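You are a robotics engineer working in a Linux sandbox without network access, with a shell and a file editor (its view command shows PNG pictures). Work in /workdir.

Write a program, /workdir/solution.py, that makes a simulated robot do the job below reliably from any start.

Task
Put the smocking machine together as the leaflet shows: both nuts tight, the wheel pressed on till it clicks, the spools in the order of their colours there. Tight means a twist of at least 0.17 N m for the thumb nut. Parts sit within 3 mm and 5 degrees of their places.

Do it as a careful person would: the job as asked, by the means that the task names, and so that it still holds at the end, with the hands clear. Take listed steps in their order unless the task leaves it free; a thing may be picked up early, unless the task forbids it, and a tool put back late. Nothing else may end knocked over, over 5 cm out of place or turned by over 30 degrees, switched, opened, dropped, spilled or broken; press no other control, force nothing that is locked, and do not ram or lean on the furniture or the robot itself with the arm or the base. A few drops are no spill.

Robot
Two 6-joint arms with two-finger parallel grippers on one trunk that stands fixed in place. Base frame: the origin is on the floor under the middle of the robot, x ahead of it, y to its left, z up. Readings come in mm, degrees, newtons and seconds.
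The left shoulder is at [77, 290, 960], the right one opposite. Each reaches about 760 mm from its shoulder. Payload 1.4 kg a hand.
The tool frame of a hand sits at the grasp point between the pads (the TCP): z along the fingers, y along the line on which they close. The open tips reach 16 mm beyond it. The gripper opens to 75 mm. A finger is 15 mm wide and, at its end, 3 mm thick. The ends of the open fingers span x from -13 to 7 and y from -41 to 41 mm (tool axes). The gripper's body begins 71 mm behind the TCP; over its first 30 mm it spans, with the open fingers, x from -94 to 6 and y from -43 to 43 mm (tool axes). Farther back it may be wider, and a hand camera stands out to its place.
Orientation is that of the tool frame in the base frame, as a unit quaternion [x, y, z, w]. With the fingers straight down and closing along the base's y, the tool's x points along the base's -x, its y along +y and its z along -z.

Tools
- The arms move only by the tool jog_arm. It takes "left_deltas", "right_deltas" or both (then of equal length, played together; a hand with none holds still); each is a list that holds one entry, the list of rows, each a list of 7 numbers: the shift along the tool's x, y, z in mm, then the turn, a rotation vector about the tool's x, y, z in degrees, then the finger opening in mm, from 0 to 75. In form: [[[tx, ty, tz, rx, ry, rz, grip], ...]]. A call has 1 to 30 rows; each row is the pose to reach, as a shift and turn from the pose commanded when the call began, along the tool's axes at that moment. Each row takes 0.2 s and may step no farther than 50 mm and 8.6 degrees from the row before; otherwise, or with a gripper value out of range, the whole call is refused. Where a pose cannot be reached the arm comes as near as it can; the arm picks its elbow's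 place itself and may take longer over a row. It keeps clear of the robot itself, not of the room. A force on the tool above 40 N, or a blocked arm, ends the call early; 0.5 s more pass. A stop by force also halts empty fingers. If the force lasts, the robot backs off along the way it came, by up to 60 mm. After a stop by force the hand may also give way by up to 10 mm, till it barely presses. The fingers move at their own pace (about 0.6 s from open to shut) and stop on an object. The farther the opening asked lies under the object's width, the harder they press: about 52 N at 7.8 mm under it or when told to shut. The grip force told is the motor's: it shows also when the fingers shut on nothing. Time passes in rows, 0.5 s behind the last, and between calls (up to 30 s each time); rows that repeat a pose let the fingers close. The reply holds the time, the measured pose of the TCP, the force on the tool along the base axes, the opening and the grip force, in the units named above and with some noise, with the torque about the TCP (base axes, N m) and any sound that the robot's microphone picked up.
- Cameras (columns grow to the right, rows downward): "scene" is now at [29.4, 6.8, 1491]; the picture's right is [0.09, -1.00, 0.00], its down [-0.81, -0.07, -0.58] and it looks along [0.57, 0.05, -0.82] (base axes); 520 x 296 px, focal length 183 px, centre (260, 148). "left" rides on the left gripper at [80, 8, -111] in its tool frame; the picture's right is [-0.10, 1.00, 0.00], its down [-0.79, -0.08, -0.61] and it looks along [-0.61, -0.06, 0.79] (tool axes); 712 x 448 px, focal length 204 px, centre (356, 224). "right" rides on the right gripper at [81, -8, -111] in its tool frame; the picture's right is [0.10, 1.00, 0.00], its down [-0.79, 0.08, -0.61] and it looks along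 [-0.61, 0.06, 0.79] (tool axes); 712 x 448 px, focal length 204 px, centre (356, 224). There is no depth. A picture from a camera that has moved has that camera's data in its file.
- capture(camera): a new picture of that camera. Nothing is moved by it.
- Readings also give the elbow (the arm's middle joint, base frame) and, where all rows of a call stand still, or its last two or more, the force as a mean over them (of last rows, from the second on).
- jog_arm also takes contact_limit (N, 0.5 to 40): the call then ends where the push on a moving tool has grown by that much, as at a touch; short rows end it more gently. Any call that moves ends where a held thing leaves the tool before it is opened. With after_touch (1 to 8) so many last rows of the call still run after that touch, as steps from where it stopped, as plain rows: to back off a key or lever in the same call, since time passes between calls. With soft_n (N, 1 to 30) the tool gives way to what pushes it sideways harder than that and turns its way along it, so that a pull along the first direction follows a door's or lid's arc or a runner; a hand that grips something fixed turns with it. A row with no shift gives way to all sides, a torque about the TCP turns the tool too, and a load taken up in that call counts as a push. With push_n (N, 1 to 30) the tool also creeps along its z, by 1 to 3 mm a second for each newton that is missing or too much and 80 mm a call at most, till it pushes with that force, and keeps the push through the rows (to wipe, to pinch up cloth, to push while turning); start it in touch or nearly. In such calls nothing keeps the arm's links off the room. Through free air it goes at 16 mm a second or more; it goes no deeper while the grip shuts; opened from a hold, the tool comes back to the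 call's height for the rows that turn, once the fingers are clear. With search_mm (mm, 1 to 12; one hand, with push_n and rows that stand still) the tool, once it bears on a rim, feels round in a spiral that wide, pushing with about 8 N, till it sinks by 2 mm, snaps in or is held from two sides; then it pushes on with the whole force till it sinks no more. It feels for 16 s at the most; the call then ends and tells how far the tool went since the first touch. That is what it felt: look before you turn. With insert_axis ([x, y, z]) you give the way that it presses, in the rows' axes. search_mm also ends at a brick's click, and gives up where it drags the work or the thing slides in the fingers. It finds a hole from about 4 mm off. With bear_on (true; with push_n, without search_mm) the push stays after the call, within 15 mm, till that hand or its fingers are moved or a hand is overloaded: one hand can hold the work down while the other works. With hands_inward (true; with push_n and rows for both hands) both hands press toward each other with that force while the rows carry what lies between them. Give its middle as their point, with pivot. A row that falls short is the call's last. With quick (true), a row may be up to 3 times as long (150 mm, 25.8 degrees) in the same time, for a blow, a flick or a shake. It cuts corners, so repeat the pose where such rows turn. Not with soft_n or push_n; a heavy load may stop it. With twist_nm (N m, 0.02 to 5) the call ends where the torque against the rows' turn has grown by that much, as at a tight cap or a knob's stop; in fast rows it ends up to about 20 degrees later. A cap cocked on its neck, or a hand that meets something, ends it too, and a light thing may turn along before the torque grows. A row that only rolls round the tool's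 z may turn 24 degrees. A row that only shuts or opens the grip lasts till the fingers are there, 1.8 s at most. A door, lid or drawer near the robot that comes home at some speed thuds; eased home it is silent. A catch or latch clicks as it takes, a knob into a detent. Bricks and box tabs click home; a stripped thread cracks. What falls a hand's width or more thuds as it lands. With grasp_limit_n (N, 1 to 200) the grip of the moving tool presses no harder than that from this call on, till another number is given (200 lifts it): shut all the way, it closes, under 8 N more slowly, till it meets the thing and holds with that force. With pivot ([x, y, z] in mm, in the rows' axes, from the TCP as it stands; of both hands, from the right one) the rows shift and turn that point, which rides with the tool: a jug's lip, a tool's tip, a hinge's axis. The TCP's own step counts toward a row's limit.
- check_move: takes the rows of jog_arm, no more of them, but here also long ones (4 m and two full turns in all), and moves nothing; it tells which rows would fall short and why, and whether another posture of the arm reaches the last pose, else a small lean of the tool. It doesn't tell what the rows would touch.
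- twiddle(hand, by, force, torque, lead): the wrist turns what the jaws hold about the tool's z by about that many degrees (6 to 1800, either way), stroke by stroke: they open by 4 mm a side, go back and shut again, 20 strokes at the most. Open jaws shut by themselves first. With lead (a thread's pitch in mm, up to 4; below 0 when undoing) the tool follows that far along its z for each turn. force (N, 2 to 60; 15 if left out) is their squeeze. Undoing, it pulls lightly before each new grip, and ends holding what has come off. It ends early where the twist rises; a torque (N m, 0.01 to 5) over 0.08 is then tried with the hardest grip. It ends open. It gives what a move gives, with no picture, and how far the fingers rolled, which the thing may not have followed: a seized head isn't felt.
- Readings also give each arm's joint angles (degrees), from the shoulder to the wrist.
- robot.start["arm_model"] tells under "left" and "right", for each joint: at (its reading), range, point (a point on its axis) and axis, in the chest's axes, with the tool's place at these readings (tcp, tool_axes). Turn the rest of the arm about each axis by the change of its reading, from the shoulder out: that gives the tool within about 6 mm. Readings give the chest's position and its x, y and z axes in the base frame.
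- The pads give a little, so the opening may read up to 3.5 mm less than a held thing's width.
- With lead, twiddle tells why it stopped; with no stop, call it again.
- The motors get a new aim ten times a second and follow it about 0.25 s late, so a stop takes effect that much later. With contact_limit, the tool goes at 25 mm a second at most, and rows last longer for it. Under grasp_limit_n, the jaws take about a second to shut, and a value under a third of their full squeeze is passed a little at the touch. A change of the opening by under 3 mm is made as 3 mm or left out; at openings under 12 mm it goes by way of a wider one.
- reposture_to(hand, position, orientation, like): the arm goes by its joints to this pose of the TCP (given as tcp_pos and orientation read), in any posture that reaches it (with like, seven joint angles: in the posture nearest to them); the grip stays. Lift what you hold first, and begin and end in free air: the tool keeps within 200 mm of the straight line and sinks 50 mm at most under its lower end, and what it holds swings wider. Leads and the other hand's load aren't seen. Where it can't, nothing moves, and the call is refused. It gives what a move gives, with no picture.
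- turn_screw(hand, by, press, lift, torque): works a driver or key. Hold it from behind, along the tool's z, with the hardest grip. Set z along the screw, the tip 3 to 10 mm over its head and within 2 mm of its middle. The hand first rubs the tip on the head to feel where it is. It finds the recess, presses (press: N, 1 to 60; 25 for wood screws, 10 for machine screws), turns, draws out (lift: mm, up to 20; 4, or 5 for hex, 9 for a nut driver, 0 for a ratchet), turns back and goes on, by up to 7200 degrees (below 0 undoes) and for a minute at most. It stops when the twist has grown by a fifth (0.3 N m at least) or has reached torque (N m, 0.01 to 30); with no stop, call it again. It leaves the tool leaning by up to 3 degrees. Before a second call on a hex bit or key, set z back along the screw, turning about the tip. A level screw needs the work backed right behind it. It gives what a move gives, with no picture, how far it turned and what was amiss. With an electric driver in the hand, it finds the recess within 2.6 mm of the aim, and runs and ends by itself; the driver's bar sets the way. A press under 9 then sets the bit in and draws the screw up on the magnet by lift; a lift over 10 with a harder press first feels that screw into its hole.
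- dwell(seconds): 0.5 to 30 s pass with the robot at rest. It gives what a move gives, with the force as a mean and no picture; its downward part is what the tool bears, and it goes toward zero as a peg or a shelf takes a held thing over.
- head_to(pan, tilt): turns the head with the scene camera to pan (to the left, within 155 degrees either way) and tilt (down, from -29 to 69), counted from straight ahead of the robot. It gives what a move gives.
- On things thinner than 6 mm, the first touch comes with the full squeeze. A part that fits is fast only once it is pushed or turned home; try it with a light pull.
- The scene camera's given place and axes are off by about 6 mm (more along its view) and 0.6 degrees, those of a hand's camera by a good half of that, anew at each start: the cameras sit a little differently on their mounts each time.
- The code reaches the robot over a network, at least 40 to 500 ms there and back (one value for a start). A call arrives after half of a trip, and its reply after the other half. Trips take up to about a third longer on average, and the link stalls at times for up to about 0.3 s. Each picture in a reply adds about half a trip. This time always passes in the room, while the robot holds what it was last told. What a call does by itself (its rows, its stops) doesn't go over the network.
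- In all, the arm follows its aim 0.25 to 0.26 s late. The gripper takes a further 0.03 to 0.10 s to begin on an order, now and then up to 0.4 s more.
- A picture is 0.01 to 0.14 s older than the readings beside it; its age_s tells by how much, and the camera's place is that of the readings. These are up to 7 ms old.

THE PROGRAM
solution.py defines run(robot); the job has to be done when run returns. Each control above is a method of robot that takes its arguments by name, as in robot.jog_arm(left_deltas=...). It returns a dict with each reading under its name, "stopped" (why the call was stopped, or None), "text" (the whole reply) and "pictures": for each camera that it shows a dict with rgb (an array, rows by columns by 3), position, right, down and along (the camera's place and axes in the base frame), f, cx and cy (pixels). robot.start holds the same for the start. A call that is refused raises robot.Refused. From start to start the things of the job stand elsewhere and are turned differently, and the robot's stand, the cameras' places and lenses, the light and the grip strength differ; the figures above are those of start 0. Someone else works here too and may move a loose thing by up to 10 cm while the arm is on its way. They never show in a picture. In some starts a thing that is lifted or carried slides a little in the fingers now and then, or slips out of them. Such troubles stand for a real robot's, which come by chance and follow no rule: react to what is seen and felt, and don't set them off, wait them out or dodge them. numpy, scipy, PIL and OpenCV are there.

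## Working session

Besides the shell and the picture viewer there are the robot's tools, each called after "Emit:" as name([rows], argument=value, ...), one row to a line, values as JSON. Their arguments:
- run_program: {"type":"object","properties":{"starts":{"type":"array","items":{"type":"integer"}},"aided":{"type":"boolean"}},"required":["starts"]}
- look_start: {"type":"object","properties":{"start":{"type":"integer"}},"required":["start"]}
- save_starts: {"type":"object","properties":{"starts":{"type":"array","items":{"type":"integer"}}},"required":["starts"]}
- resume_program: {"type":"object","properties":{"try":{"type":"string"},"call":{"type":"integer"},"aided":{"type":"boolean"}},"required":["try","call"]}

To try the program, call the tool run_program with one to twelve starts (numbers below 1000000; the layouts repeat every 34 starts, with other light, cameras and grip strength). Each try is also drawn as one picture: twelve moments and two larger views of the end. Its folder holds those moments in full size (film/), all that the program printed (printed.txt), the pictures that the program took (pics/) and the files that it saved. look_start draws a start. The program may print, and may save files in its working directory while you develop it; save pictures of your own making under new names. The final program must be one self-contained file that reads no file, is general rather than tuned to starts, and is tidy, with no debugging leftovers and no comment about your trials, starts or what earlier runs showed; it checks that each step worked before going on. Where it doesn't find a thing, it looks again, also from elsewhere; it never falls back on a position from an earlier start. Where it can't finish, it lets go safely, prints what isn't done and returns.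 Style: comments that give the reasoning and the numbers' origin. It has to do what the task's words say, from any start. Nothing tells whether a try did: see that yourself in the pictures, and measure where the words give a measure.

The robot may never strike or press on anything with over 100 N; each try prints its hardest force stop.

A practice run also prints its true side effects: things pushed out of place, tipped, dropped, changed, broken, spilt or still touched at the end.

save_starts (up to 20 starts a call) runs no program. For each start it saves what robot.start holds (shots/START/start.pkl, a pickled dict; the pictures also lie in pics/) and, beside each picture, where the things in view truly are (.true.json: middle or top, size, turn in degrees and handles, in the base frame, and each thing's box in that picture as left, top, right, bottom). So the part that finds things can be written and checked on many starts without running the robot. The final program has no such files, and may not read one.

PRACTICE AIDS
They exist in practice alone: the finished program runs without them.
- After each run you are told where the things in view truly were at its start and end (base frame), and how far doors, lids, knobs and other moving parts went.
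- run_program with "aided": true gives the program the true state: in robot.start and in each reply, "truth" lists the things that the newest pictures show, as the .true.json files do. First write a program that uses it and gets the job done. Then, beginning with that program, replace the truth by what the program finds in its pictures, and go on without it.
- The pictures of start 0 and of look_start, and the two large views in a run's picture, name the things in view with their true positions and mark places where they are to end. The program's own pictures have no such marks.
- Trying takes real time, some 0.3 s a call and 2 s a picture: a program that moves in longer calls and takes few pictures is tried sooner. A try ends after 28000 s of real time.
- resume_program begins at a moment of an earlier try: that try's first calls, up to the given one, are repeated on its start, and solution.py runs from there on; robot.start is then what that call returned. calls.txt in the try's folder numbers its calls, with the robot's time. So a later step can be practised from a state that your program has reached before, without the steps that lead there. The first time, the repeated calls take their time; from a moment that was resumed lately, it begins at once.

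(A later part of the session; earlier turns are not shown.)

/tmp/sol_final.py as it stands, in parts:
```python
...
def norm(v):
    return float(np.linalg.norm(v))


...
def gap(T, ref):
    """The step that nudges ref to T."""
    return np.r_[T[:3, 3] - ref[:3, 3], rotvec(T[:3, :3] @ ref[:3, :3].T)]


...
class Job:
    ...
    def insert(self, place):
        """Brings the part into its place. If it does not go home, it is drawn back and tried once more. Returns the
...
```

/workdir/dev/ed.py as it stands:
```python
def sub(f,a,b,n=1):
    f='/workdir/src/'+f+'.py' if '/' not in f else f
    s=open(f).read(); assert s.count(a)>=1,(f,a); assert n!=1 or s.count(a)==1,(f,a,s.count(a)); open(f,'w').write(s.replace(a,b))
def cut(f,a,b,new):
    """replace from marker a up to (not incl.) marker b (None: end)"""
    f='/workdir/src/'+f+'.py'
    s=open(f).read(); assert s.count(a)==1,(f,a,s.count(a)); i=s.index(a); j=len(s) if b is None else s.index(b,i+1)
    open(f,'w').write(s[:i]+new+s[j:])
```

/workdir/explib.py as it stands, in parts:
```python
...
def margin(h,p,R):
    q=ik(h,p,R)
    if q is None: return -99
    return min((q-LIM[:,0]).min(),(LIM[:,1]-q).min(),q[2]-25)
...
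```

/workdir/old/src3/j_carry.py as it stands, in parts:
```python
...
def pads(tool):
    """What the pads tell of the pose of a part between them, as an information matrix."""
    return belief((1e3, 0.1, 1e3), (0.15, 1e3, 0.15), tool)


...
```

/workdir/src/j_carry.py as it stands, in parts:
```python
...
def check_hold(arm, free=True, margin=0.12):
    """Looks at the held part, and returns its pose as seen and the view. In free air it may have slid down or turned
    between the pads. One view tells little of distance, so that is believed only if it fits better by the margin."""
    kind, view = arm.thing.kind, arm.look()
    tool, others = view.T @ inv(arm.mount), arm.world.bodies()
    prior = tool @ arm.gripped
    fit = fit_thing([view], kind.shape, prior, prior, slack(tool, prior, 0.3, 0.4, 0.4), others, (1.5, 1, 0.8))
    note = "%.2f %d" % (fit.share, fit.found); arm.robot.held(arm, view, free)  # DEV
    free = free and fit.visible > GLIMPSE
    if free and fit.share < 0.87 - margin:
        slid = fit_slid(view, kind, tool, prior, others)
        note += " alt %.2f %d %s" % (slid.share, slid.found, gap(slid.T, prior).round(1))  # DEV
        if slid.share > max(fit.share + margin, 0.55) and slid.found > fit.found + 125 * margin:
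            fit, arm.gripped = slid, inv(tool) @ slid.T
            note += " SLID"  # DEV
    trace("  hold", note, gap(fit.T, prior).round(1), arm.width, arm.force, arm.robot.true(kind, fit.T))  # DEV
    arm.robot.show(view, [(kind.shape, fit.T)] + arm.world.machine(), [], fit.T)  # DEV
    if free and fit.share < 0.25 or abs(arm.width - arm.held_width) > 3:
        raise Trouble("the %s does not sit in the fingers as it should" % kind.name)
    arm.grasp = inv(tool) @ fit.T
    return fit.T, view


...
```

```bash
cd /workdir; show(){ awk -v a=$2 -v b=$3 '{ if (match($0,/#[0-9]+/)) n=substr($0,RSTART+1,RLENGTH-1)+0; if (n>=a && n<=b) print }' runs/035_start$1/trace.txt | grep -v "^look\|^  base\|^  miss" | cut -c1-190; }; show 301 395 470; echo ------; show 300 325 378
```

```text
sight thumb nut 0.81 150 [ 0.2   0.1   0.03 -0.11 -0.07  0.03] #398 T(0.1 -0.7 0.1)
sight thumb nut 0.81 155 [-0.05 -0.05  0.02 -0.16 -0.07  0.04] #402 T(0.1 -0.6 0.1)
  width 23.7 24.6 [-1.8   3.49  1.39]
  hold 0.86 123 [-0.   0.1 -0.  -0.1 -0.   0. ] 23.7 [ 3.4 -5.4 -2.9] #405 T(-0.1 -0.5 0.5)
  hold 0.68 96 alt 0.77 106 [-0.8  0.3  0.9  1.4  3.7 -0. ] [-0.   0.   0.   0.   0.1 -0. ] 23.7 [-8.2  5.9 -1.6] #408 T(0.3 0.2 -0.7)
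  hold 0.69 98 alt 0.78 108 [-0.8  0.3  0.9  1.4  3.7 -0. ] [ 0.  -0.   0.1  0.1  0.3 -0. ] 23.7 [ 2.8 -2.4  1.1] #410 T(1.2 0.3 -0.7)
tipped 84.89428073175122 0.82 558 [-0.09 -0.24  0.11 -0.7   0.44  0.16] [ 0.56  0.83 -0.03]
  hold 0.69 97 [ 0.  -0.   0.1  0.1  0.3 -0. ] 23.7 [ 0.4 -1.1  5.5] #412 T(1.1 0.3 -0.5)
  rim 8.7 [0. 0. 0.] 10.1 [ 0.4 -1.1  5.5] [-1.42 -1.17  0.  ] 0.0
  hold 0.68 96 alt 0.76 106 [-0.8  0.3  0.9  1.3  3.6 -0. ] [-0.  0. -0. -0.  0. -0.] 23.7 [ 0.7 -1.4 -2.3] #414 T(0.3 0.1 -1.3)
tipped 84.89428073175122 0.82 568 [-0.04 -0.12  0.09 -0.5   0.49  0.12] [ 0.68  0.65 -0.05]
  hold 0.68 95 [ 0.  -0.   0.1  0.1  0.2  0. ] 23.7 [-3.   2.3  3.2] #416 T(1.0 -0.5 -0.6)
  rim 8.7 [0.89 0.73 0.  ] 10.1 [-3.   2.3  3.2] [ 1.66 -0.39  0.  ] 0.0
  hold 0.68 97 alt 0.77 106 [-0.8  0.3  0.9  1.3  3.6  0. ] SLID [-0.8  0.3  0.9  1.3  3.6  0. ] 23.7 [ 5.4 -4.  -2.1] #418 T(1.7 -0.7 -1.0)
tipped 84.89428073175122 0.78 591 [-0.11 -0.01  0.1  -0.32  0.34 -0.06] [0.4  0.45 0.  ]
  hold 0.70 99 [ 0.  -0.   0.   0.2  0.5  0. ] 23.7 [ 1.1 -0.3  3.6] #420 T(1.3 -0.4 -1.2)
  rim 8.7 [0.25 0.88 0.  ] 7.7 [ 1.1 -0.3  3.6] [-0.69  0.58  0.  ] 0.0
  hold 0.71 100 alt 0.78 110 [-0.6  0.3  0.4  1.1  3.   0. ] SLID [-0.6  0.3  0.4  1.1  3.   0. ] 23.7 [ 6.1 -3.6 -2.1] #422 T(2.5 -0.5 -1.5)
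tipped 84.89428073175122 0.80 606 [-0.05 -0.26  0.11 -0.63  0.38  0.21] [ 0.5   0.73 -0.  ]
  hold 0.76 107 [-0.1  0.   0.1 -0.   0.   0. ] 23.7 [-0.5  0.9  7.1] #424 T(1.9 -1.0 -1.3)
  rim 8.7 [-0.74  1.26  0.  ] 10.9 [-0.5  0.9  7.1] [-2.8   0.91  0.  ] 0.0
  hold 0.78 111 alt 0.79 115 [-0.7  0.2  0.5  0.1  0.2  0. ] [-0.1  0.   0.1 -0.  -0.  -0. ] 23.7 [-6.5  4.9 -0.5] #427 T(1.8 -0.4 -2.0)
tipped 84.07619826192182 0.76 651 [ 0.06 -0.35  0.16 -0.78  0.33 -0.1 ] [0.55 0.78 0.06]
  hold 0.80 114 [-0.1  0.   0.1  0.   0.  -0. ] 23.7 [-0.3  1.1  9.3] #429 T(2.3 -0.1 -2.0)
  rim 8.7 [1.98 0.1  0.  ] 11.5 [-0.3  1.1  9.3] [ 0.8  -2.02  0.  ] 0.0
  hold 0.78 110 alt 0.78 114 [-0.7  0.3  0.5  0.2  0.5  0. ] [-0.1  0.   0.1  0.   0.  -0. ] 23.7 [-6.   3.4 -1. ] #432 T(2.5 -0.5 -1.5)
tipped 84.07619826192182 0.77 630 [ 0.07 -0.38  0.14 -0.68  0.36 -0.09] [0.6  0.6  0.03]
  hold 0.79 112 [-0.1  0.   0.1  0.   0.  -0. ] 23.7 [0.3 0.3 8.9] #434 T(2.7 0.1 -1.9)
  rim 8.7 [1.41 2.09 0.  ] 11.5 [0.3 0.3 8.9] [ 0.37 -0.16  0.  ] 0.0
  hold 0.79 111 alt 0.79 116 [-0.8  0.3  0.6  0.2  0.4 -0. ] [-0.1  0.   0.1  0.   0.  -0. ] 23.7 [-6.3  4.7 -1.5] #436 T(2.7 -0.1 -1.6)
tipped 84.07619826192182 0.77 642 [ 0.03 -0.25  0.21 -0.54  0.08 -0.01] [0.15 0.55 0.18]
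  hold 0.79 112 [-0.1  0.   0.1  0.   0.1 -0. ] 23.7 [ 3.3 -2.7  9.5] #438 T(2.4 -0.3 -1.9)
  rim 8.7 [ 0.35 -0.07  0.  ] 11.4 [ 3.3 -2.7  9.5] [ 0.74 -0.76  0.  ] 0.0
  hold 0.77 110 alt 0.78 116 [-0.8  0.3  0.6  0.2  0.6 -0. ] [-0.1  0.   0.1  0.   0.1 -0. ] 23.7 [ 6.1 -3.2 -2.1] #440 T(2.2 -0.7 -2.3)
tipped 84.07619826192182 0.77 618 [ 0.   -0.31  0.22 -0.53  0.15 -0.04] [0.23 0.47 0.17]
  hold 0.77 108 [-0.   0.  -0.2  0.   0.   0. ] 23.7 [-4.5  2.7  3.5] #442 T(2.5 0.0 -1.3)
  rim 8.7 [-1.64  2.13  0.  ] 7.8 [-4.5  2.7  3.5] [-1.42  0.89  0.  ] 0.0
  hold 0.75 106 alt 0.81 121 [-1.   0.4  0.6  1.3  3.5  0. ] SLID [-1.   0.4  0.6  1.3  3.5  0. ] 23.7 [-7.   4.1 -0.8] #444 T(3.3 -0.5 -2.1)
tipped 84.07619826192182 0.79 654 [ 0.14 -0.12  0.19 -0.11  0.53 -0.24] [ 0.91 -0.03  0.04]
  hold 0.80 122 [-0.1  0.   0.1  0.   0.1 -0. ] 23.7 [-7.6  5.3  8.1] #446 T(3.0 -0.9 -2.4)
  rim 8.7 [ 2.98 -0.01  0.  ] 11.9 [-7.6  5.3  8.1] [ 1.07 -1.21  0.  ] 0.0
AGAIN left thumb nut the thumb nut does not go in 446
  hold 0.81 124 [-0.1  0.1  0.1  0.   0.1 -0. ] 23.7 [ 3.2 -2.7  0.3] #449 T(3.4 -1.4 -1.7)
  hold 0.81 124 [-0.1  0.1  0.1  0.   0.1 -0. ] 23.7 [0.5 0.9 2.1] #451 T(3.1 -1.6 -1.9)
tipped 84.07619826192182 0.83 675 [ 0.16 -0.01  0.25  0.14  0.23 -0.02] [ 0.49 -0.22  0.19]
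  hold 0.81 123 [-0.1  0.   0.1  0.   0.1  0. ] 23.7 [ 2.8 -1.9  9.5] #453 T(3.8 -1.6 -2.1)
  rim 8.7 [0. 0. 0.] 11.7 [ 2.8 -1.9  9.5] [ 0.36 -1.48  0.  ] 0.0
  hold 0.81 124 [-0.1  0.   0.1  0.   0.1 -0. ] 23.7 [-6.4  3.7 -1.5] #455 T(3.6 -1.0 -2.0)
tipped 84.07619826192182 0.81 674 [ 0.2  -0.2   0.29 -0.12  0.2  -0.06] [ 0.49 -0.04  0.23]
  hold 0.81 123 [-0.1  0.   0.1  0.   0.1 -0. ] 23.7 [ 1.1 -0.5  7.7] #457 T(3.0 -1.6 -2.1)
  rim 8.7 [-0.22  0.93  0.  ] 11.6 [ 1.1 -0.5  7.7] [ 0.12 -1.59  0.  ] 0.0
  hold 0.81 123 alt 0.81 125 [-0.8  0.3  0.6  0.2  0.6 -0. ] [-0.1  0.   0.2  0.   0.1 -0. ] 23.7 [-1.4  1.6 -0.8] #459 T(3.8 -1.4 -2.2)
tipped 84.07619826192182 0.83 663 [ 0.2  -0.14  0.16  0.01  0.23 -0.21] [ 0.54 -0.21  0.09]
  hold 0.81 123 [-0.1  0.   0.1  0.1  0.2 -0. ] 23.7 [ 2.3 -1.8  7.8] #461 T(4.0 -0.8 -1.9)
  rim 8.7 [-0.27  1.54  0.  ] 11.5 [ 2.3 -1.8  7.8] [ 0.2  -0.27  0.  ] 0.0
  hold 0.81 123 alt 0.82 127 [-0.8  0.3  0.6  0.2  0.7 -0. ] [-0.1  0.   0.2  0.   0.1  0. ] 23.7 [ 3.6 -2.9 -2.1] #463 T(3.5 -1.3 -2.3)
tipped 84.07619826192182 0.82 653 [ 0.14 -0.16  0.24 -0.03  0.28 -0.16] [ 0.55 -0.16  0.15]
  hold 0.78 120 [ 0.  -0.  -0.2 -0.  -0.  -0. ] 23.7 [-7.   4.3  2.7] #465 T(2.4 -1.4 -1.4)
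  rim 8.7 [-1.51  2.15  0.  ] 7.9 [-7.   4.3  2.7] [-1.91  1.09  0.  ] 0.0
  hold 0.82 126 alt 0.83 125 [ 0.3 -0.1 -0.2 -0.3 -0.9 -0. ] [ 0.   0.  -0.1 -0.1 -0.2 -0. ] 23.7 [-4.9  3.6 -2.1] #467 T(2.8 -1.3 -1.4)
tipped 84.30803965932765 0.82 668 [-0.   -0.16  0.16 -0.31  0.27 -0.1 ] [0.39 0.27 0.09]
  hold 0.83 126 [ 0.1  0.  -0.1 -0.1 -0.1 -0. ] 23.7 [-0.6 -0.6 10.9] #469 T(3.1 -1.0 -1.4)
  rim 8.7 [1.02 0.95 0.  ] 10.9 [-0.6 -0.6 10.9] [ 0.32 -0.31  0.  ] 0.0
------
  hold 0.82 120 [-0.4  0.1 -0.6  0.  -0.1 -0. ] 13.8 [6.9 1.3 2. ] #326 T(0.0 -0.2 0.6)
  seat 0.2 [6.9 1.3 2. ]
sits top strap 0.87 247 [-0.54 -0.05  0.14 -0.04 -0.21 -0.4 ] [0.87 0.66 0.61] [ 25.57 -84.79 824.28]
DONE right top strap 329 786.2
===== top strap [134.05 280.34 752.46] left 8.6 to [ 25.17  85.21 824.28] call 329
sight top strap 0.74 130 [ 0.48  0.08 -0.18 -1.27  0.64  1.15] #332 T(0.5 -0.4 -0.3)
sight top strap 0.73 109 [-0.11  0.02  0.06 -0.36  0.02 -0.64] #335 T(0.6 -0.4 -0.3)
sight top strap 0.71 119 [-0.07  0.45  0.4  -0.16 -0.36  0.58] #338 T(0.7 -0.9 -0.7)
  width 13.8 14.5 [12.29 -1.34 -0.69]
  hold 0.68 74 alt 0.79 80 [-1.1  0.  -3.5  4.9  9.1 -1.5] [ 0.2 -0.   0.8  0.  -0.  -0. ] 13.8 [ 9.3 -0.4 -3.2] #341 T(0.8 -1.3 -1.0)
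  hold 0.71 77 alt 0.83 58 [ 0.1  0.  -3.9  0.  11.2  0. ] [ 0.1 -0.   1.   0.  -0.  -0. ] 13.8 [-4.8  3.6  0.3] #343 T(1.4 -0.2 -0.2)
AGAIN left top strap the top strap has slid too far in the fingers 343
  hold 0.71 75 alt 0.90 91 [-0.  -0.1 -3.6 -0.  10.5 -0.1] SLID [-0.  -0.1 -3.6 -0.  10.5 -0.1] 13.8 [-6.8  6.3 -0.2] #345 T(1.4 -0.1 4.5)
  hold 0.85 60 [ 0.1  0.   0.   0.   0.1 -0. ] 13.8 [ 0.  -0.1 -4.3] #350 T(0.7 -0.7 4.1)
tipped 85.2444552862966 0.73 569 [-0.06 -0.25  0.31 -0.13 -0.19 -0.6 ] [-0.34 -0.23  0.37]
  hold 0.90 80 [ 0. -0.  0. -0. -0.  0.] 13.8 [ 3.5 -3.5 -0.9] #352 T(1.3 0.0 3.8)
  rim 17.5 [0. 0. 0.] 7.6 [ 3.5 -3.5 -0.9] [-2.22  0.11  0.  ] 0.0
  hold 0.88 62 [ 0.  -0.   0.  -0.   0.1  0. ] 13.8 [ 4.2 -3.7 -1.9] #354 T(1.4 -0.3 4.3)
  hold 0.86 61 [ 0.  -0.   0.1 -0.   0.1  0. ] 13.8 [-0.5 -0.5  2.8] #356 T(1.1 -0.5 3.8)
  rim 7.7 [0. 0. 0.] 5.9 [-0.5 -0.5  2.8] [-0.89 -1.32  0.  ] 0.0
  hold 0.92 93 [ 0.  -0.   0.1 -0.  -0.   0. ] 13.8 [-1.5 -1.1 -5.1] #358 T(1.6 0.5 3.8)
  hold 0.87 62 [ 0.  -0.   0.1 -0.   0.1  0. ] 13.8 [-5.8  3.9  2.8] #360 T(1.0 -0.3 4.0)
  rim 7.7 [0.55 0.83 0.  ] 5.7 [-5.8  3.9  2.8] [-0.85 -0.54  0.  ] 0.0
  hold 0.88 63 [ 0.  -0.   0.1 -0.   0.1  0. ] 13.8 [-3.  -3.9  9.4] #362 T(0.8 0.1 4.0)
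  seat 5.7 [-3.  -3.9  9.4]
  hold 0.88 62 [ 0.   0.   0.3  0.   0.1 -0. ] 13.8 [-9.3  4.4  8.2] #364 T(1.6 -0.1 3.1)
  seat 5.8 [-9.3  4.4  8.2]
  hold 0.90 60 [ 0.   0.   0.5  0.   0.1 -0. ] 13.8 [ 0.  -1.5  5.5] #367 T(0.8 -0.4 2.6)
  seat 4.2 [ 0.  -1.5  5.5]
sits top strap 0.85 132 [-0.4   0.22  1.86 -0.39  4.62  0.59] [0.85 0.71 0.66] [ 25.82  84.54 824.26]
sits top strap 0.74 670 [ 0.4   0.11  6.76 -0.64 -6.4  -0.02] [0.52 0.74 0.73] [ 25.82  84.54 824.26]
hanging top strap 0.73 855 [ 0.39  0.09  6.78 -0.68 -6.47 -0.08]
TROUBLE left top strap the left top strap does not sit right 377 896.9
sits top roller 0.77 641 [-0.05 -0.2  -0.06  0.01 -0.    0.  ] [0.77 0.75 0.71] [ 26.34  -0.29 812.96]
sits cheek 0.65 349 [-0.47 -0.15 -0.07 -0.07  0.09  0.34] [0.65] [ 26.03 -85.29 752.96]
sits cheek 0.75 421 [-0.63 -0.19 -0.49  0.55  1.24  0.08] [0.75] [ 26.66  84.71 752.96]
sits drive roller 0.65 462 [-0.14 -0.81 -0.12  0.02 -0.   -0.03] [0.65 0.57 0.64] [ 26.34  -0.29 786.96]
sits bearing block 0.78 135 [-0.81 -0.    0.69 -0.21  0.28  0.55] [0.78] [ 26.03 -85.29 799.96]
sits bearing block 0.98 145 [-0.49 -0.68 -0.2   0.12  0.73 -0.27] [0.98] [ 26.66  84.71 799.96]
sits top roller 0.77 641 [-0.05 -0.2  -0.06  0.01 -0.    0.  ] [0.77 0.75 0.71] [ 26.34  -0.29 812.96]
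sits top strap 0.76 346 [-0.53 -0.17  0.03 -1.59 -0.29 -0.07] [0.76 0.75 0.49] [ 26.03 -85.29 824.26]
===== top strap [ 26.2   84.63 831.04] right 1.9 to [ 26.66  84.71 824.26] call 387
```

```bash
cd /workdir; show(){ awk -v a=$2 -v b=$3 '{ if (match($0,/#[0-9]+/)) n=substr($0,RSTART+1,RLENGTH-1)+0; if (n>=a && n<=b) print }' runs/035_start$1/trace.txt | grep -v "^look\|^  base" | cut -c1-170; }; show 296 236 262 | head -50; echo ------; show 297 195 216 | grep -v "miss\|sits"; echo -----; show 297 335 375 | grep -v "sits"| head -50
```

```text
sight top roller 0.71 321 [-0.33 -0.77 -0.02 -0.17  0.   -0.07] #242 T(-0.2 0.9 0.6)
  miss [ 1.73 -0.42 -1.18]
sight top roller 0.73 360 [ 0.23  0.88 -0.12  0.23 -0.   -0.05] #244 T(-0.4 -0.0 0.7)
  miss [2.31 0.53 2.22]
  miss [ 2.   -0.15  0.68]
  miss [-1.98  0.3  -2.57]
  miss [-1.9   0.22 -2.02]
  miss [2.45 0.06 1.23]
  miss [-2.34  0.05 -2.12]
  miss [1.89 0.41 1.14]
  miss [ 1.96 -0.06  1.37]
  miss [-3.22 -0.74 -2.77]
TROUBLE top roller the right hand does not get to its place 254 613.9
sits drive roller 0.93 820 [-0.05  1.16 -0.05  0.04 -0.   -0.04] [0.93 0.93 0.92] [ 25.14  -0.08 787.  ]
sits cheek 0.68 897 [-0.31  0.14  0.08  0.07 -0.12 -0.02] [0.68] [ 24.92 -85.08 753.01]
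sits cheek 0.72 847 [-0.55  0.34 -0.28 -0.02  0.29  0.12] [0.72] [ 25.37  84.92 753.  ]
sits drive roller 0.93 820 [-0.05  1.16 -0.05  0.04 -0.   -0.04] [0.93 0.93 0.92] [ 25.14  -0.08 787.  ]
sits bearing block 0.79 271 [ 0.15 -0.36 -0.15  0.32  0.85 -1.26] [0.79 0.78 0.45] [ 24.92 -85.08 800.01]
sits bearing block 0.86 379 [-0.17 -0.01 -0.07  0.06  1.35 -0.03] [0.86 0.83 0.62] [ 25.36  84.92 800.  ]
===== top roller [  70.41 -249.99  766.26] right 8.5 to [ 25.14  -0.08 813.  ] call 265
------
  hold 0.89 69 [-0.   0.1 -0.1  0.   0.1  0. ] 17.9 [-9.5 -4.4  0.4] #195 T(0.1 -0.6 0.5)
  seat 7.5 [-9.5 -4.4  0.4]
  hold 0.82 52 [ 0.1 -0.1  0.1 -0.  -0.   0. ] 17.9 [-6.1 -3.4  1.1] #197 T(-0.3 -0.2 0.2)
  seat -0.1 [-6.1 -3.4  1.1]
DONE right bearing block 210 545.3
===== bearing block [-37.38 463.28 747.04] left 4.4 to [ 24.93  84.62 799.95] call 210
sight bearing block 0.11 26 [-0.44  0.05 -0.   -0.02  0.01  0.92] #213 T(-92.2 -25.3 -0.0)
TROUBLE left bearing block the bearing block is not where it was 213 556.7
found bearing block [-130.6  438.1  747. ] [0. 0. 1.] False 107 0.90 0.94
===== bearing block [-130.6  438.1  747. ] left 4.5 to [ 25.24  85.13 799.95] call 230
-----
  hold 0.81 102 [ 0.   0.1  0.3 -0.  -0.   0. ] 13.7 [-5.2 -3.3 -1.7] #336 T(-0.8 -0.6 0.3)
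  hold 0.83 96 [-0.   0.1  0.2 -0.  -0.1  0. ] 13.7 [-6.6 -4.3 -2. ] #338 T(-0.7 -0.2 0.8)
  rim 7.7 [0. 0. 0.] 3.0 [-6.6 -4.3 -2. ] [-0.4   0.14  0.  ] 0.0
  hold 0.77 89 [-0.   0.   0.2 -0.  -0.   0. ] 13.7 [-3.6 -1.4  1.7] #340 T(-0.7 -0.3 0.8)
  seat 0.0 [-3.6 -1.4  1.7]
DONE right top strap 343 864.6
===== top strap [ 99.85 331.08 753.49] left 17.2 to [-150.    -10.    753.45] call 343
sight top strap 0.82 174 [-0.16 -0.43  0.03  0.02 -0.1   0.58] #346 T(0.3 0.4 -0.5)
  miss [1.09 0.27 2.08]
sight top strap 0.78 158 [ 0.09  0.15 -0.    0.01  0.08 -0.45] #348 T(0.2 0.2 -0.5)
  miss [0.75 0.49 2.24]
  miss [-1.37  0.71 -0.09]
  miss [-0.1   0.09  1.02]
sight top strap 0.79 151 [ 0.47 -0.06  0.07  0.16 -0.27  0.37] #352 T(-0.2 0.3 -0.6)
  width 0.0 49.7 [ 0.51 -0.53  4.81]
TROUBLE left top strap the fingers did not get hold of the top strap 354 896.7
found top strap [125.83 315.52 753.34] [ 0.   -0.01  1.  ] False 92 0.76 0.29
===== top strap [125.83 315.52 753.34] left 17.7 to [-150.    -10.    753.45] call 367
sight top strap 0.86 182 [-0.12  0.07  0.07 -0.17 -0.45  0.02] #369 T(0.3 -0.6 -0.4)
  miss [-1.4   0.06 -1.83]
sight top strap 0.83 184 [ 0.02  0.02  0.01  0.08 -0.39 -0.08] #371 T(0.3 -0.6 -0.4)
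  miss [-1.19 -0.39  0.7 ]
  miss [1.48 0.12 1.57]
  miss [-1.14 -0.12 -1.05]
  miss [ 2.2  -0.06  2.27]
  miss [ 0.32 -0.13  0.37]
```

```bash
cd /workdir; export OMP_NUM_THREADS=1; python - <<'E'
import sys; sys.path.insert(0,'dev')
from ed import *
sub('j_carry', '''    between the pads. One view tells little of distance, so that is believed only if it fits better by the margin."""''',
'''    between the pads. One view tells little of distance, so that is believed only if it fits better by 0.12, or by the
    given margin for a slide of over 2.5 mm."""''')
sub('j_carry', '''        if slid.share > max(fit.share + margin, 0.55) and''', '''        margin = margin if norm(gap(slid.T, prior)[:3]) > 2.5 else 0.12
        if slid.share > max(fit.share + margin, 0.55) and''')
E
cat src/i_plan.py src/n_search.py
```

```text
from h_leaflet import *
# ----------------------------------------------------------------------------
# Choosing the arm and the grasp, and the stops on the way where one grasp does not serve both ends
# ----------------------------------------------------------------------------

# From the wrist's pitch joint to the fingertips. A push along this line does not bend the soft wrist.
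STIFF_LINE = unit([44, 0, 256])
HOVER = 12.0  # mm over a part from which it is looked at
LEEWAY = 1.5  # mm of the hand's margins that are given up as a last resort
PICK_ROOM, RELEASE_ROOM = 8.0, 5.0  # mm by which the fingers open past a part's width, at the least


class Station:
    """A pose in which a part is taken or left, and what each way of holding it there costs (inf: can't be done).
    way: the line along which it comes and goes; care: how much a stiff push along that line matters;
    askew: degrees by which the fingers turn the part round the upright as they shut; sides: the arms that may serve it;
    shunned: poses of the tool that have failed there."""

    def __init__(self, kind, T, way=Z * 30, room=PICK_ROOM, care=1.0, leeway=LEEWAY, askew=0, sides=(1, -1), shunned=()):
        self.kind, self.T, self.way, self.room, self.care, self.leeway = kind, T, way, room, care, leeway
        self.sides, self.shunned = sides, shunned
        self.tools = (T @ kind.alike)[:, None] @ kind.grasps  # by likeness of the part and by grasp
        if askew:
            tips = apply(self.tools, [TIP_MIDDLE])[..., 0, :]
            self.tools = pose(R=rot(Z, askew)) @ self.tools
            self.tools[..., :3, 3] += tips - apply(self.tools, [TIP_MIDDLE])[..., 0, :]
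        self.costs, self.checked = None, False

    def rate(self, arms, relief):
        self.costs = np.full((len(arms), *self.tools.shape[:2]), np.inf)
        like, grasp = np.nonzero((self.tools[..., 2, 2] < -0.35) & (np.abs(self.tools[..., 2, 1]) < 0.55))
        tools = self.tools[like, grasp]
        clear = self.clearance(relief, tools, grasp, rough=True) >= -self.leeway
        like, grasp, tools = like[clear], grasp[clear], tools[clear]
        off_line = np.degrees(np.arccos(np.clip(-(tools[:, :3, :3] @ STIFF_LINE) @ unit(self.way), -1, 1)))
        cost = self.kind.costs[grasp] / 2 + self.care * (off_line / 40) ** 2 + 12 * tools[:, 2, 1] ** 2
        for T in self.shunned:  # alike: the fingers close along the same line, within 20 degrees and 20 mm
            cost += 10 * (np.abs(tools[:, :3, 1] @ T[:3, 1]) > 0.94) * (np.linalg.norm(tools[:, :3, 3] - T[:3, 3], axis=1) < 20)
        over = tools.copy()
        over[:, 2, 3] += self.rise(tools) + HOVER
        for costs, arm in zip(self.costs, arms):
            q = arm.joints(np.array([tools, shifted(tools, self.way), over]))
            left = spare(q).min(0)
            # The straighter the elbow, the more the hand scatters toward and away from the shoulder.
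            strain = cramp(left) + blindness(q[0], TIP_MIDDLE) + self.care * (np.maximum(70 - q[0, :, 2], 0) / 40) ** 2
            costs[like, grasp] = np.where((left > 2) & (arm.side in self.sides), cost + strain, np.inf)
        return self

    def rise(self, tools):
        """How far the fingertips have to rise to be level with the part's top."""
        return apply(self.T, self.kind.corners)[:, 2].max() - apply(tools, [TIP_MIDDLE])[..., 0, 2]

    def clearance(self, relief, tools, grasp, **options):
        """The fingers sweep from the part's width out to the opening that lets it in."""
        clearance = np.zeros(len(tools))
        for width in np.unique(self.kind.widths[grasp]):
            for some in np.array_split(np.flatnonzero(self.kind.widths[grasp] == width), len(tools) // 200 + 1):
                clearance[some] = np.min([HAND_CLOUD.clearance(relief, tools[some], width + more, **options)
                                          for more in np.linspace(0, self.room, int(self.room // 9) + 2)], axis=0)
        return clearance

    def check(self, relief):
        """Strikes out what the rough check let through, and marks down what passes narrowly."""
        like, grasp = np.nonzero(np.isfinite(self.costs).any(0))
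        tools = self.tools[like, grasp]
        for wider, cost in ((3, 0.7), (1, 1.8)):
            narrow = self.clearance(relief, tools, grasp, wider=wider) < 0
            like, grasp, tools = like[narrow], grasp[narrow], tools[narrow]
            self.costs[:, like, grasp] += cost
        clearance = self.clearance(relief, tools, grasp)
        self.costs[:, like, grasp] += np.select([clearance >= 0, clearance >= -self.leeway], [0, 13 - 4 * clearance], np.inf)
        self.checked = True
        return self


class Move:
    """One carry: the arm, the grasp's number, the part's pose (of its likenesses) at both ends, and the tool's pose
    in the part's frame and the fingers' least room before they shut."""

    def __init__(self, arms, start, end):
        total = start.costs.min(1) + end.costs.min(1)
        k, self.grasp = np.unravel_index(total.argmin(), total.shape)
        self.arm, self.cost, self.end = arms[k], total.min(), end
        first, last = (s.costs[k, :, self.grasp].argmin() for s in (start, end))
        self.taken, self.left = start.T @ start.kind.alike[first], end.T @ end.kind.alike[last]
        self.approach, self.room = inv(self.taken) @ start.tools[first, self.grasp], start.room


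def pick_station(thing, arms, relief):
    """The station at which a loose part is taken. Where no hand can come square to it, one may come askew and wider
    open; a light part follows the shutting fingers."""
    def station(**options):
        return Station(thing.kind, thing.T, shunned=thing.missed, **options).rate(arms, relief).check(relief)

    square = station()
    if square.costs.min() < 14 or thing.kind.weight > 0.5:
        return square
    others = [station(room=2 * PICK_ROOM, askew=angle) for angle in (-28, 28)] + [station(leeway=2 * LEEWAY)]
    return min([square] + others, key=lambda s: s.costs.min() + 10 * (s is not square))


def free_spots(radius, relief, arms, count):
    """Places on the mat with room all round a part of that radius: the best few for each arm, and for both."""
    x, y = np.meshgrid(np.arange(-170, 110, 10.0), np.arange(-380, 381, 10.0))
    spots = np.c_[x.ravel(), y.ravel(), np.full(x.size, MAT)]
    inside = ((spots[:, :2] > BOARD[0] + radius + 12) & (spots[:, :2] < BOARD[1] - radius - 12)).all(1)
    crowding = sum(relief.height(spots, radius + room) > MAT + 1 for room in (8, 16, 25, 40, 60))
    spots, crowding = spots[inside & (crowding < 5)], crowding[inside & (crowding < 5)]
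    # An arm has the widest choice of postures some 380 mm from its shoulder.
    reach = [np.abs(np.linalg.norm((spots - apply(arm.site, shoulder(arm.side)))[:, :2], axis=1) - 380) for arm in arms]
    return spots[sorted({k for r in reach + [np.max(reach, axis=0)] if len(r) for k in distinct(-r - 30 * crowding, spots, 60, count)})]


def stops(kind, relief, arms, count, leeway=0):
    """Stations at which a part may be put down on the way. It may be let go leaning a little, and drops flat."""
    if kind in ROLLERS:  # on the mat it would roll away
        yield Station(kind, dict(HOLDERS)[kind]).rate(arms, relief)
        return
    for rest in kind.rests:
        footprint = (kind.corners @ rest.T)[:, :2]
        middle = (footprint.min(0) + footprint.max(0)) / 2
        turns = 1 if kind.round and abs(rest[2, 2]) > 0.9 else 12 if len(kind.flips) > 1 else 24
        for spot, k in itertools.product(free_spots(int(np.linalg.norm(footprint - middle, axis=1).max()), relief, arms, count), range(turns)):
            R = rot(Z, 15 * k)
            yield Station(kind, kind.resting(R @ rest, *spot - R @ np.r_[middle, 0]), care=1.5, leeway=leeway).rate(arms, relief)


def next_move(thing, goal, arms, relief):
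    """The first carry of the cheapest series, of three at most, that brings the part to the goal station."""
    start = pick_station(thing, arms, relief)
    goal.rate(arms, relief).check(relief)
    direct, extra = Move(arms, start, goal), 9.0  # what one more carry costs
    if direct.cost < extra + 3:
        return direct
    between = list(stops(thing.kind, relief, arms, 1))
    while between:
        first, last = (s.costs.min(1).ravel() for s in (start, goal))
        costs = np.array([s.costs.min(1).ravel() for s in between])
        to, onward = (costs + first).min(1) + extra, (costs + last).min(1)
        second = (costs + onward[:, None]).min(0) + extra
        totals = np.array([to + onward, to + (costs + second).min(1)])
        hops, k = np.unravel_index(totals.argmin(), totals.shape)
        if totals.min() >= direct.cost:
            break
        series = [k, (costs + costs[k] + onward[:, None]).min(1).argmin()][:hops + 1]
        if all(between[n].checked for n in series):
            move = Move(arms, start, between[k])
            move.cost = totals.min()
            return move
        for n in series:
            if not between[n].checked:
                between[n].check(relief)
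    if not np.isfinite(direct.cost):
        raise Trouble("no grasp brings the %s to its place" % thing.kind.name)
    return direct


def move_aside(start, arms, relief):
    """The cheapest carry from the start station to any free spot, if it can be the usual way up."""
    for count, leeway in ((1, 0), (5, 0), (5, 4 * LEEWAY)):
        moves = [Move(arms, start, stop) for stop in stops(start.kind, relief, arms, count, leeway)]
        for move in sorted(moves, key=lambda m: m.cost - 4 * start.kind.upright(m.end.T))[:20]:
            move = Move(arms, start, move.end.check(relief))
            if np.isfinite(move.cost):
                return move
    raise Trouble("there is no way to put the %s aside" % start.kind.name)
from m_wheel import *
# ----------------------------------------------------------------------------
# Looking about
# ----------------------------------------------------------------------------

GAZE = rot(Y, -15) @ Z  # in the tool frame: the camera's line that passes well in front of the open fingertips
# Spots to look at, for the left and the right hand: round the board, on the machine, and along the table's far parts.
SURVEY = ([(-150, 60), (20, 60), (20, 250), (20, 440), (-150, 440), (-150, 250)], [(-150, -130), (-150, -330), (30, -330), (20, -130)])
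MACHINE = ([(-10, 70), (-60, 30)], [(-60, -30), (-10, -90)])
OUTSKIRTS = ([(-70, 150), (-200, 160), (-190, 540), (-60, 350), (90, 540), (150, 330), (140, 110)],
             [(-70, -40), (-200, -30), (-70, -240), (-180, -490), (50, -490), (150, -300), (140, -90)])


def viewpoint(arm, spot, relief, height=VIEW_HEIGHT, tilts=(-15, -5, 5, 15, 30)):
    """The cost and the joint angles of the easiest posture at that height from which the camera faces the spot."""
    best = np.inf, None
    for azimuth, tilt in itertools.product(range(-90, 91, 15), tilts):
        R = pointing(0 * Z, azimuth, tilt)[:3, :3]
        ray, offset = R @ GAZE, R @ arm.mount[:3, 3]
        tool = pose(spot + ray * (height + offset[2] - spot[2]) / ray[2] - offset, R)
        q = arm.joints(tool)
        cost = ((tilt - tilts[1]) / 20) ** 2 + (q[5] / 50) ** 2 + (max(25 - spare(q), 0) / 10) ** 2 + blindness(q, apply(inv(tool), spot))
        if spare(q) > 3 and cost < best[0] and HAND_CLOUD.clearance(relief, tool, FULL_OPENING, wider=12) > 4:
            best = cost, q
    return best


def use(arm, arms):
    """Gets the other arm out of this one's way."""
    for other in arms:
        if other is not arm:
            other.park()
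    return arm


def visit(arm, arms, spots, **options):
    """Views of those spots that the arm can face."""
    views, relief = [], arm.world.relief()
    for spot in spots:
        q = viewpoint(arm, spot, relief, **options)[1]
        try:
            if q is not None:
                use(arm, arms).travel(q, FULL_OPENING)
                views.append(arm.look())
        except Trouble as trouble:
            print("a view is left out:", trouble)
    return [view for view in views if view.located]


def nearer(arms, spot, **options):
    relief = arms[0].world.relief()
    return min(arms, key=lambda arm: viewpoint(arm, spot, relief, **options)[0] + norm(apply(arm.site, shoulder(arm.side)) - spot) / 100)


def look_round(arms, spot):
    """Three views of what lies within some 150 mm of a spot."""
    spot = np.r_[spot[:2], MAT]
    return visit(nearer(arms, spot), arms, spot + circle(0 * Z, Z, 65, 3)[0])


def survey(arms, spots):
    return [view for arm, mine in zip(arms, spots) for view in visit(arm, arms, [np.r_[spot, MAT] for spot in mine])]


def search(arms, views=()):
    """Looks for the lost parts: round where they were, then all over the board, then beyond it."""
    world, views = arms[0].world, list(views)
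    for spots in (None, SURVEY, OUTSKIRTS):
        if spots and world.lost():
            views += survey(arms, spots)
        for thing in [] if spots else world.lost():
            views += [] if thing.T is None else look_round(arms, thing.T[:3, 3])
        check_loose(views, world)
        place_lost(views, world)
    return views


def calibrate(arm):
    """Finds the camera's mount and, from a first view of the board, the arm's errors."""
    for x, y, azimuth in ((-110, 170, -25), (-80, 120, -40), (-130, 240, 0)):
        arm.travel(arm.joints(pointing((x, y * arm.side, 880), azimuth * arm.side, 5)).clip(*JOINT_RANGE.T))
        if arm.find_mount() and arm.look().located:
            return
    raise Trouble("the %s hand's camera does not make out its fingers and the board" % arm.name)


def find_world(robot):
    """The board and the leaflet, from the scene camera."""
    for pan, tilt in ((0, 52), (-15, 46), (15, 46), (0, 62), (0, 38)):
        robot.head_to(pan=pan, tilt=tilt)
        view = View(robot.capture(camera="scene")["pictures"]["scene"])
        board = find_board(view)
        if board is not None:
            world = World(inv(board))
            view.T = locate_camera(view, world.bodies(), world.site @ view.told, belief(15, 1.0)).T
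            leaflet = find_leaflet(view)
            if leaflet is not None:
                world.scenery = [(LEAFLET, leaflet)]
                return world
    raise Trouble("the board and the leaflet are not in sight")


def read_leaflet(arms, views):
    """The spools' colours as the leaflet has them, from a close view of its drawing."""
    world = arms[0].world
    for height, aside in ((900, 0), (925, 0), (900, 40), (900, -40), (880, 0)):
        T = world.scenery[0][1]
        spot, options = apply(T, on_leaflet([DRAWN_THREADS[2] + (aside, 0)]))[0], dict(height=height, tilts=(30, 40, 50))
        for view in visit(nearer(arms, spot, **options), arms, [spot], **options):
            others = world.machine() + [thing.body for thing in world.loose()]
            T = fit_thing(views + [view], LEAFLET, T, T, belief((10, 10, 2), (0.5, 0.5, 3)), others, (6, 4, 3, 2, 1.4, 1, 0.8)).T
            world.scenery = [(LEAFLET, T)]
            colours = drawn_colours(view, T)
            if colours is not None:
                return colours
    raise Trouble("the leaflet's drawing can't be read")
```

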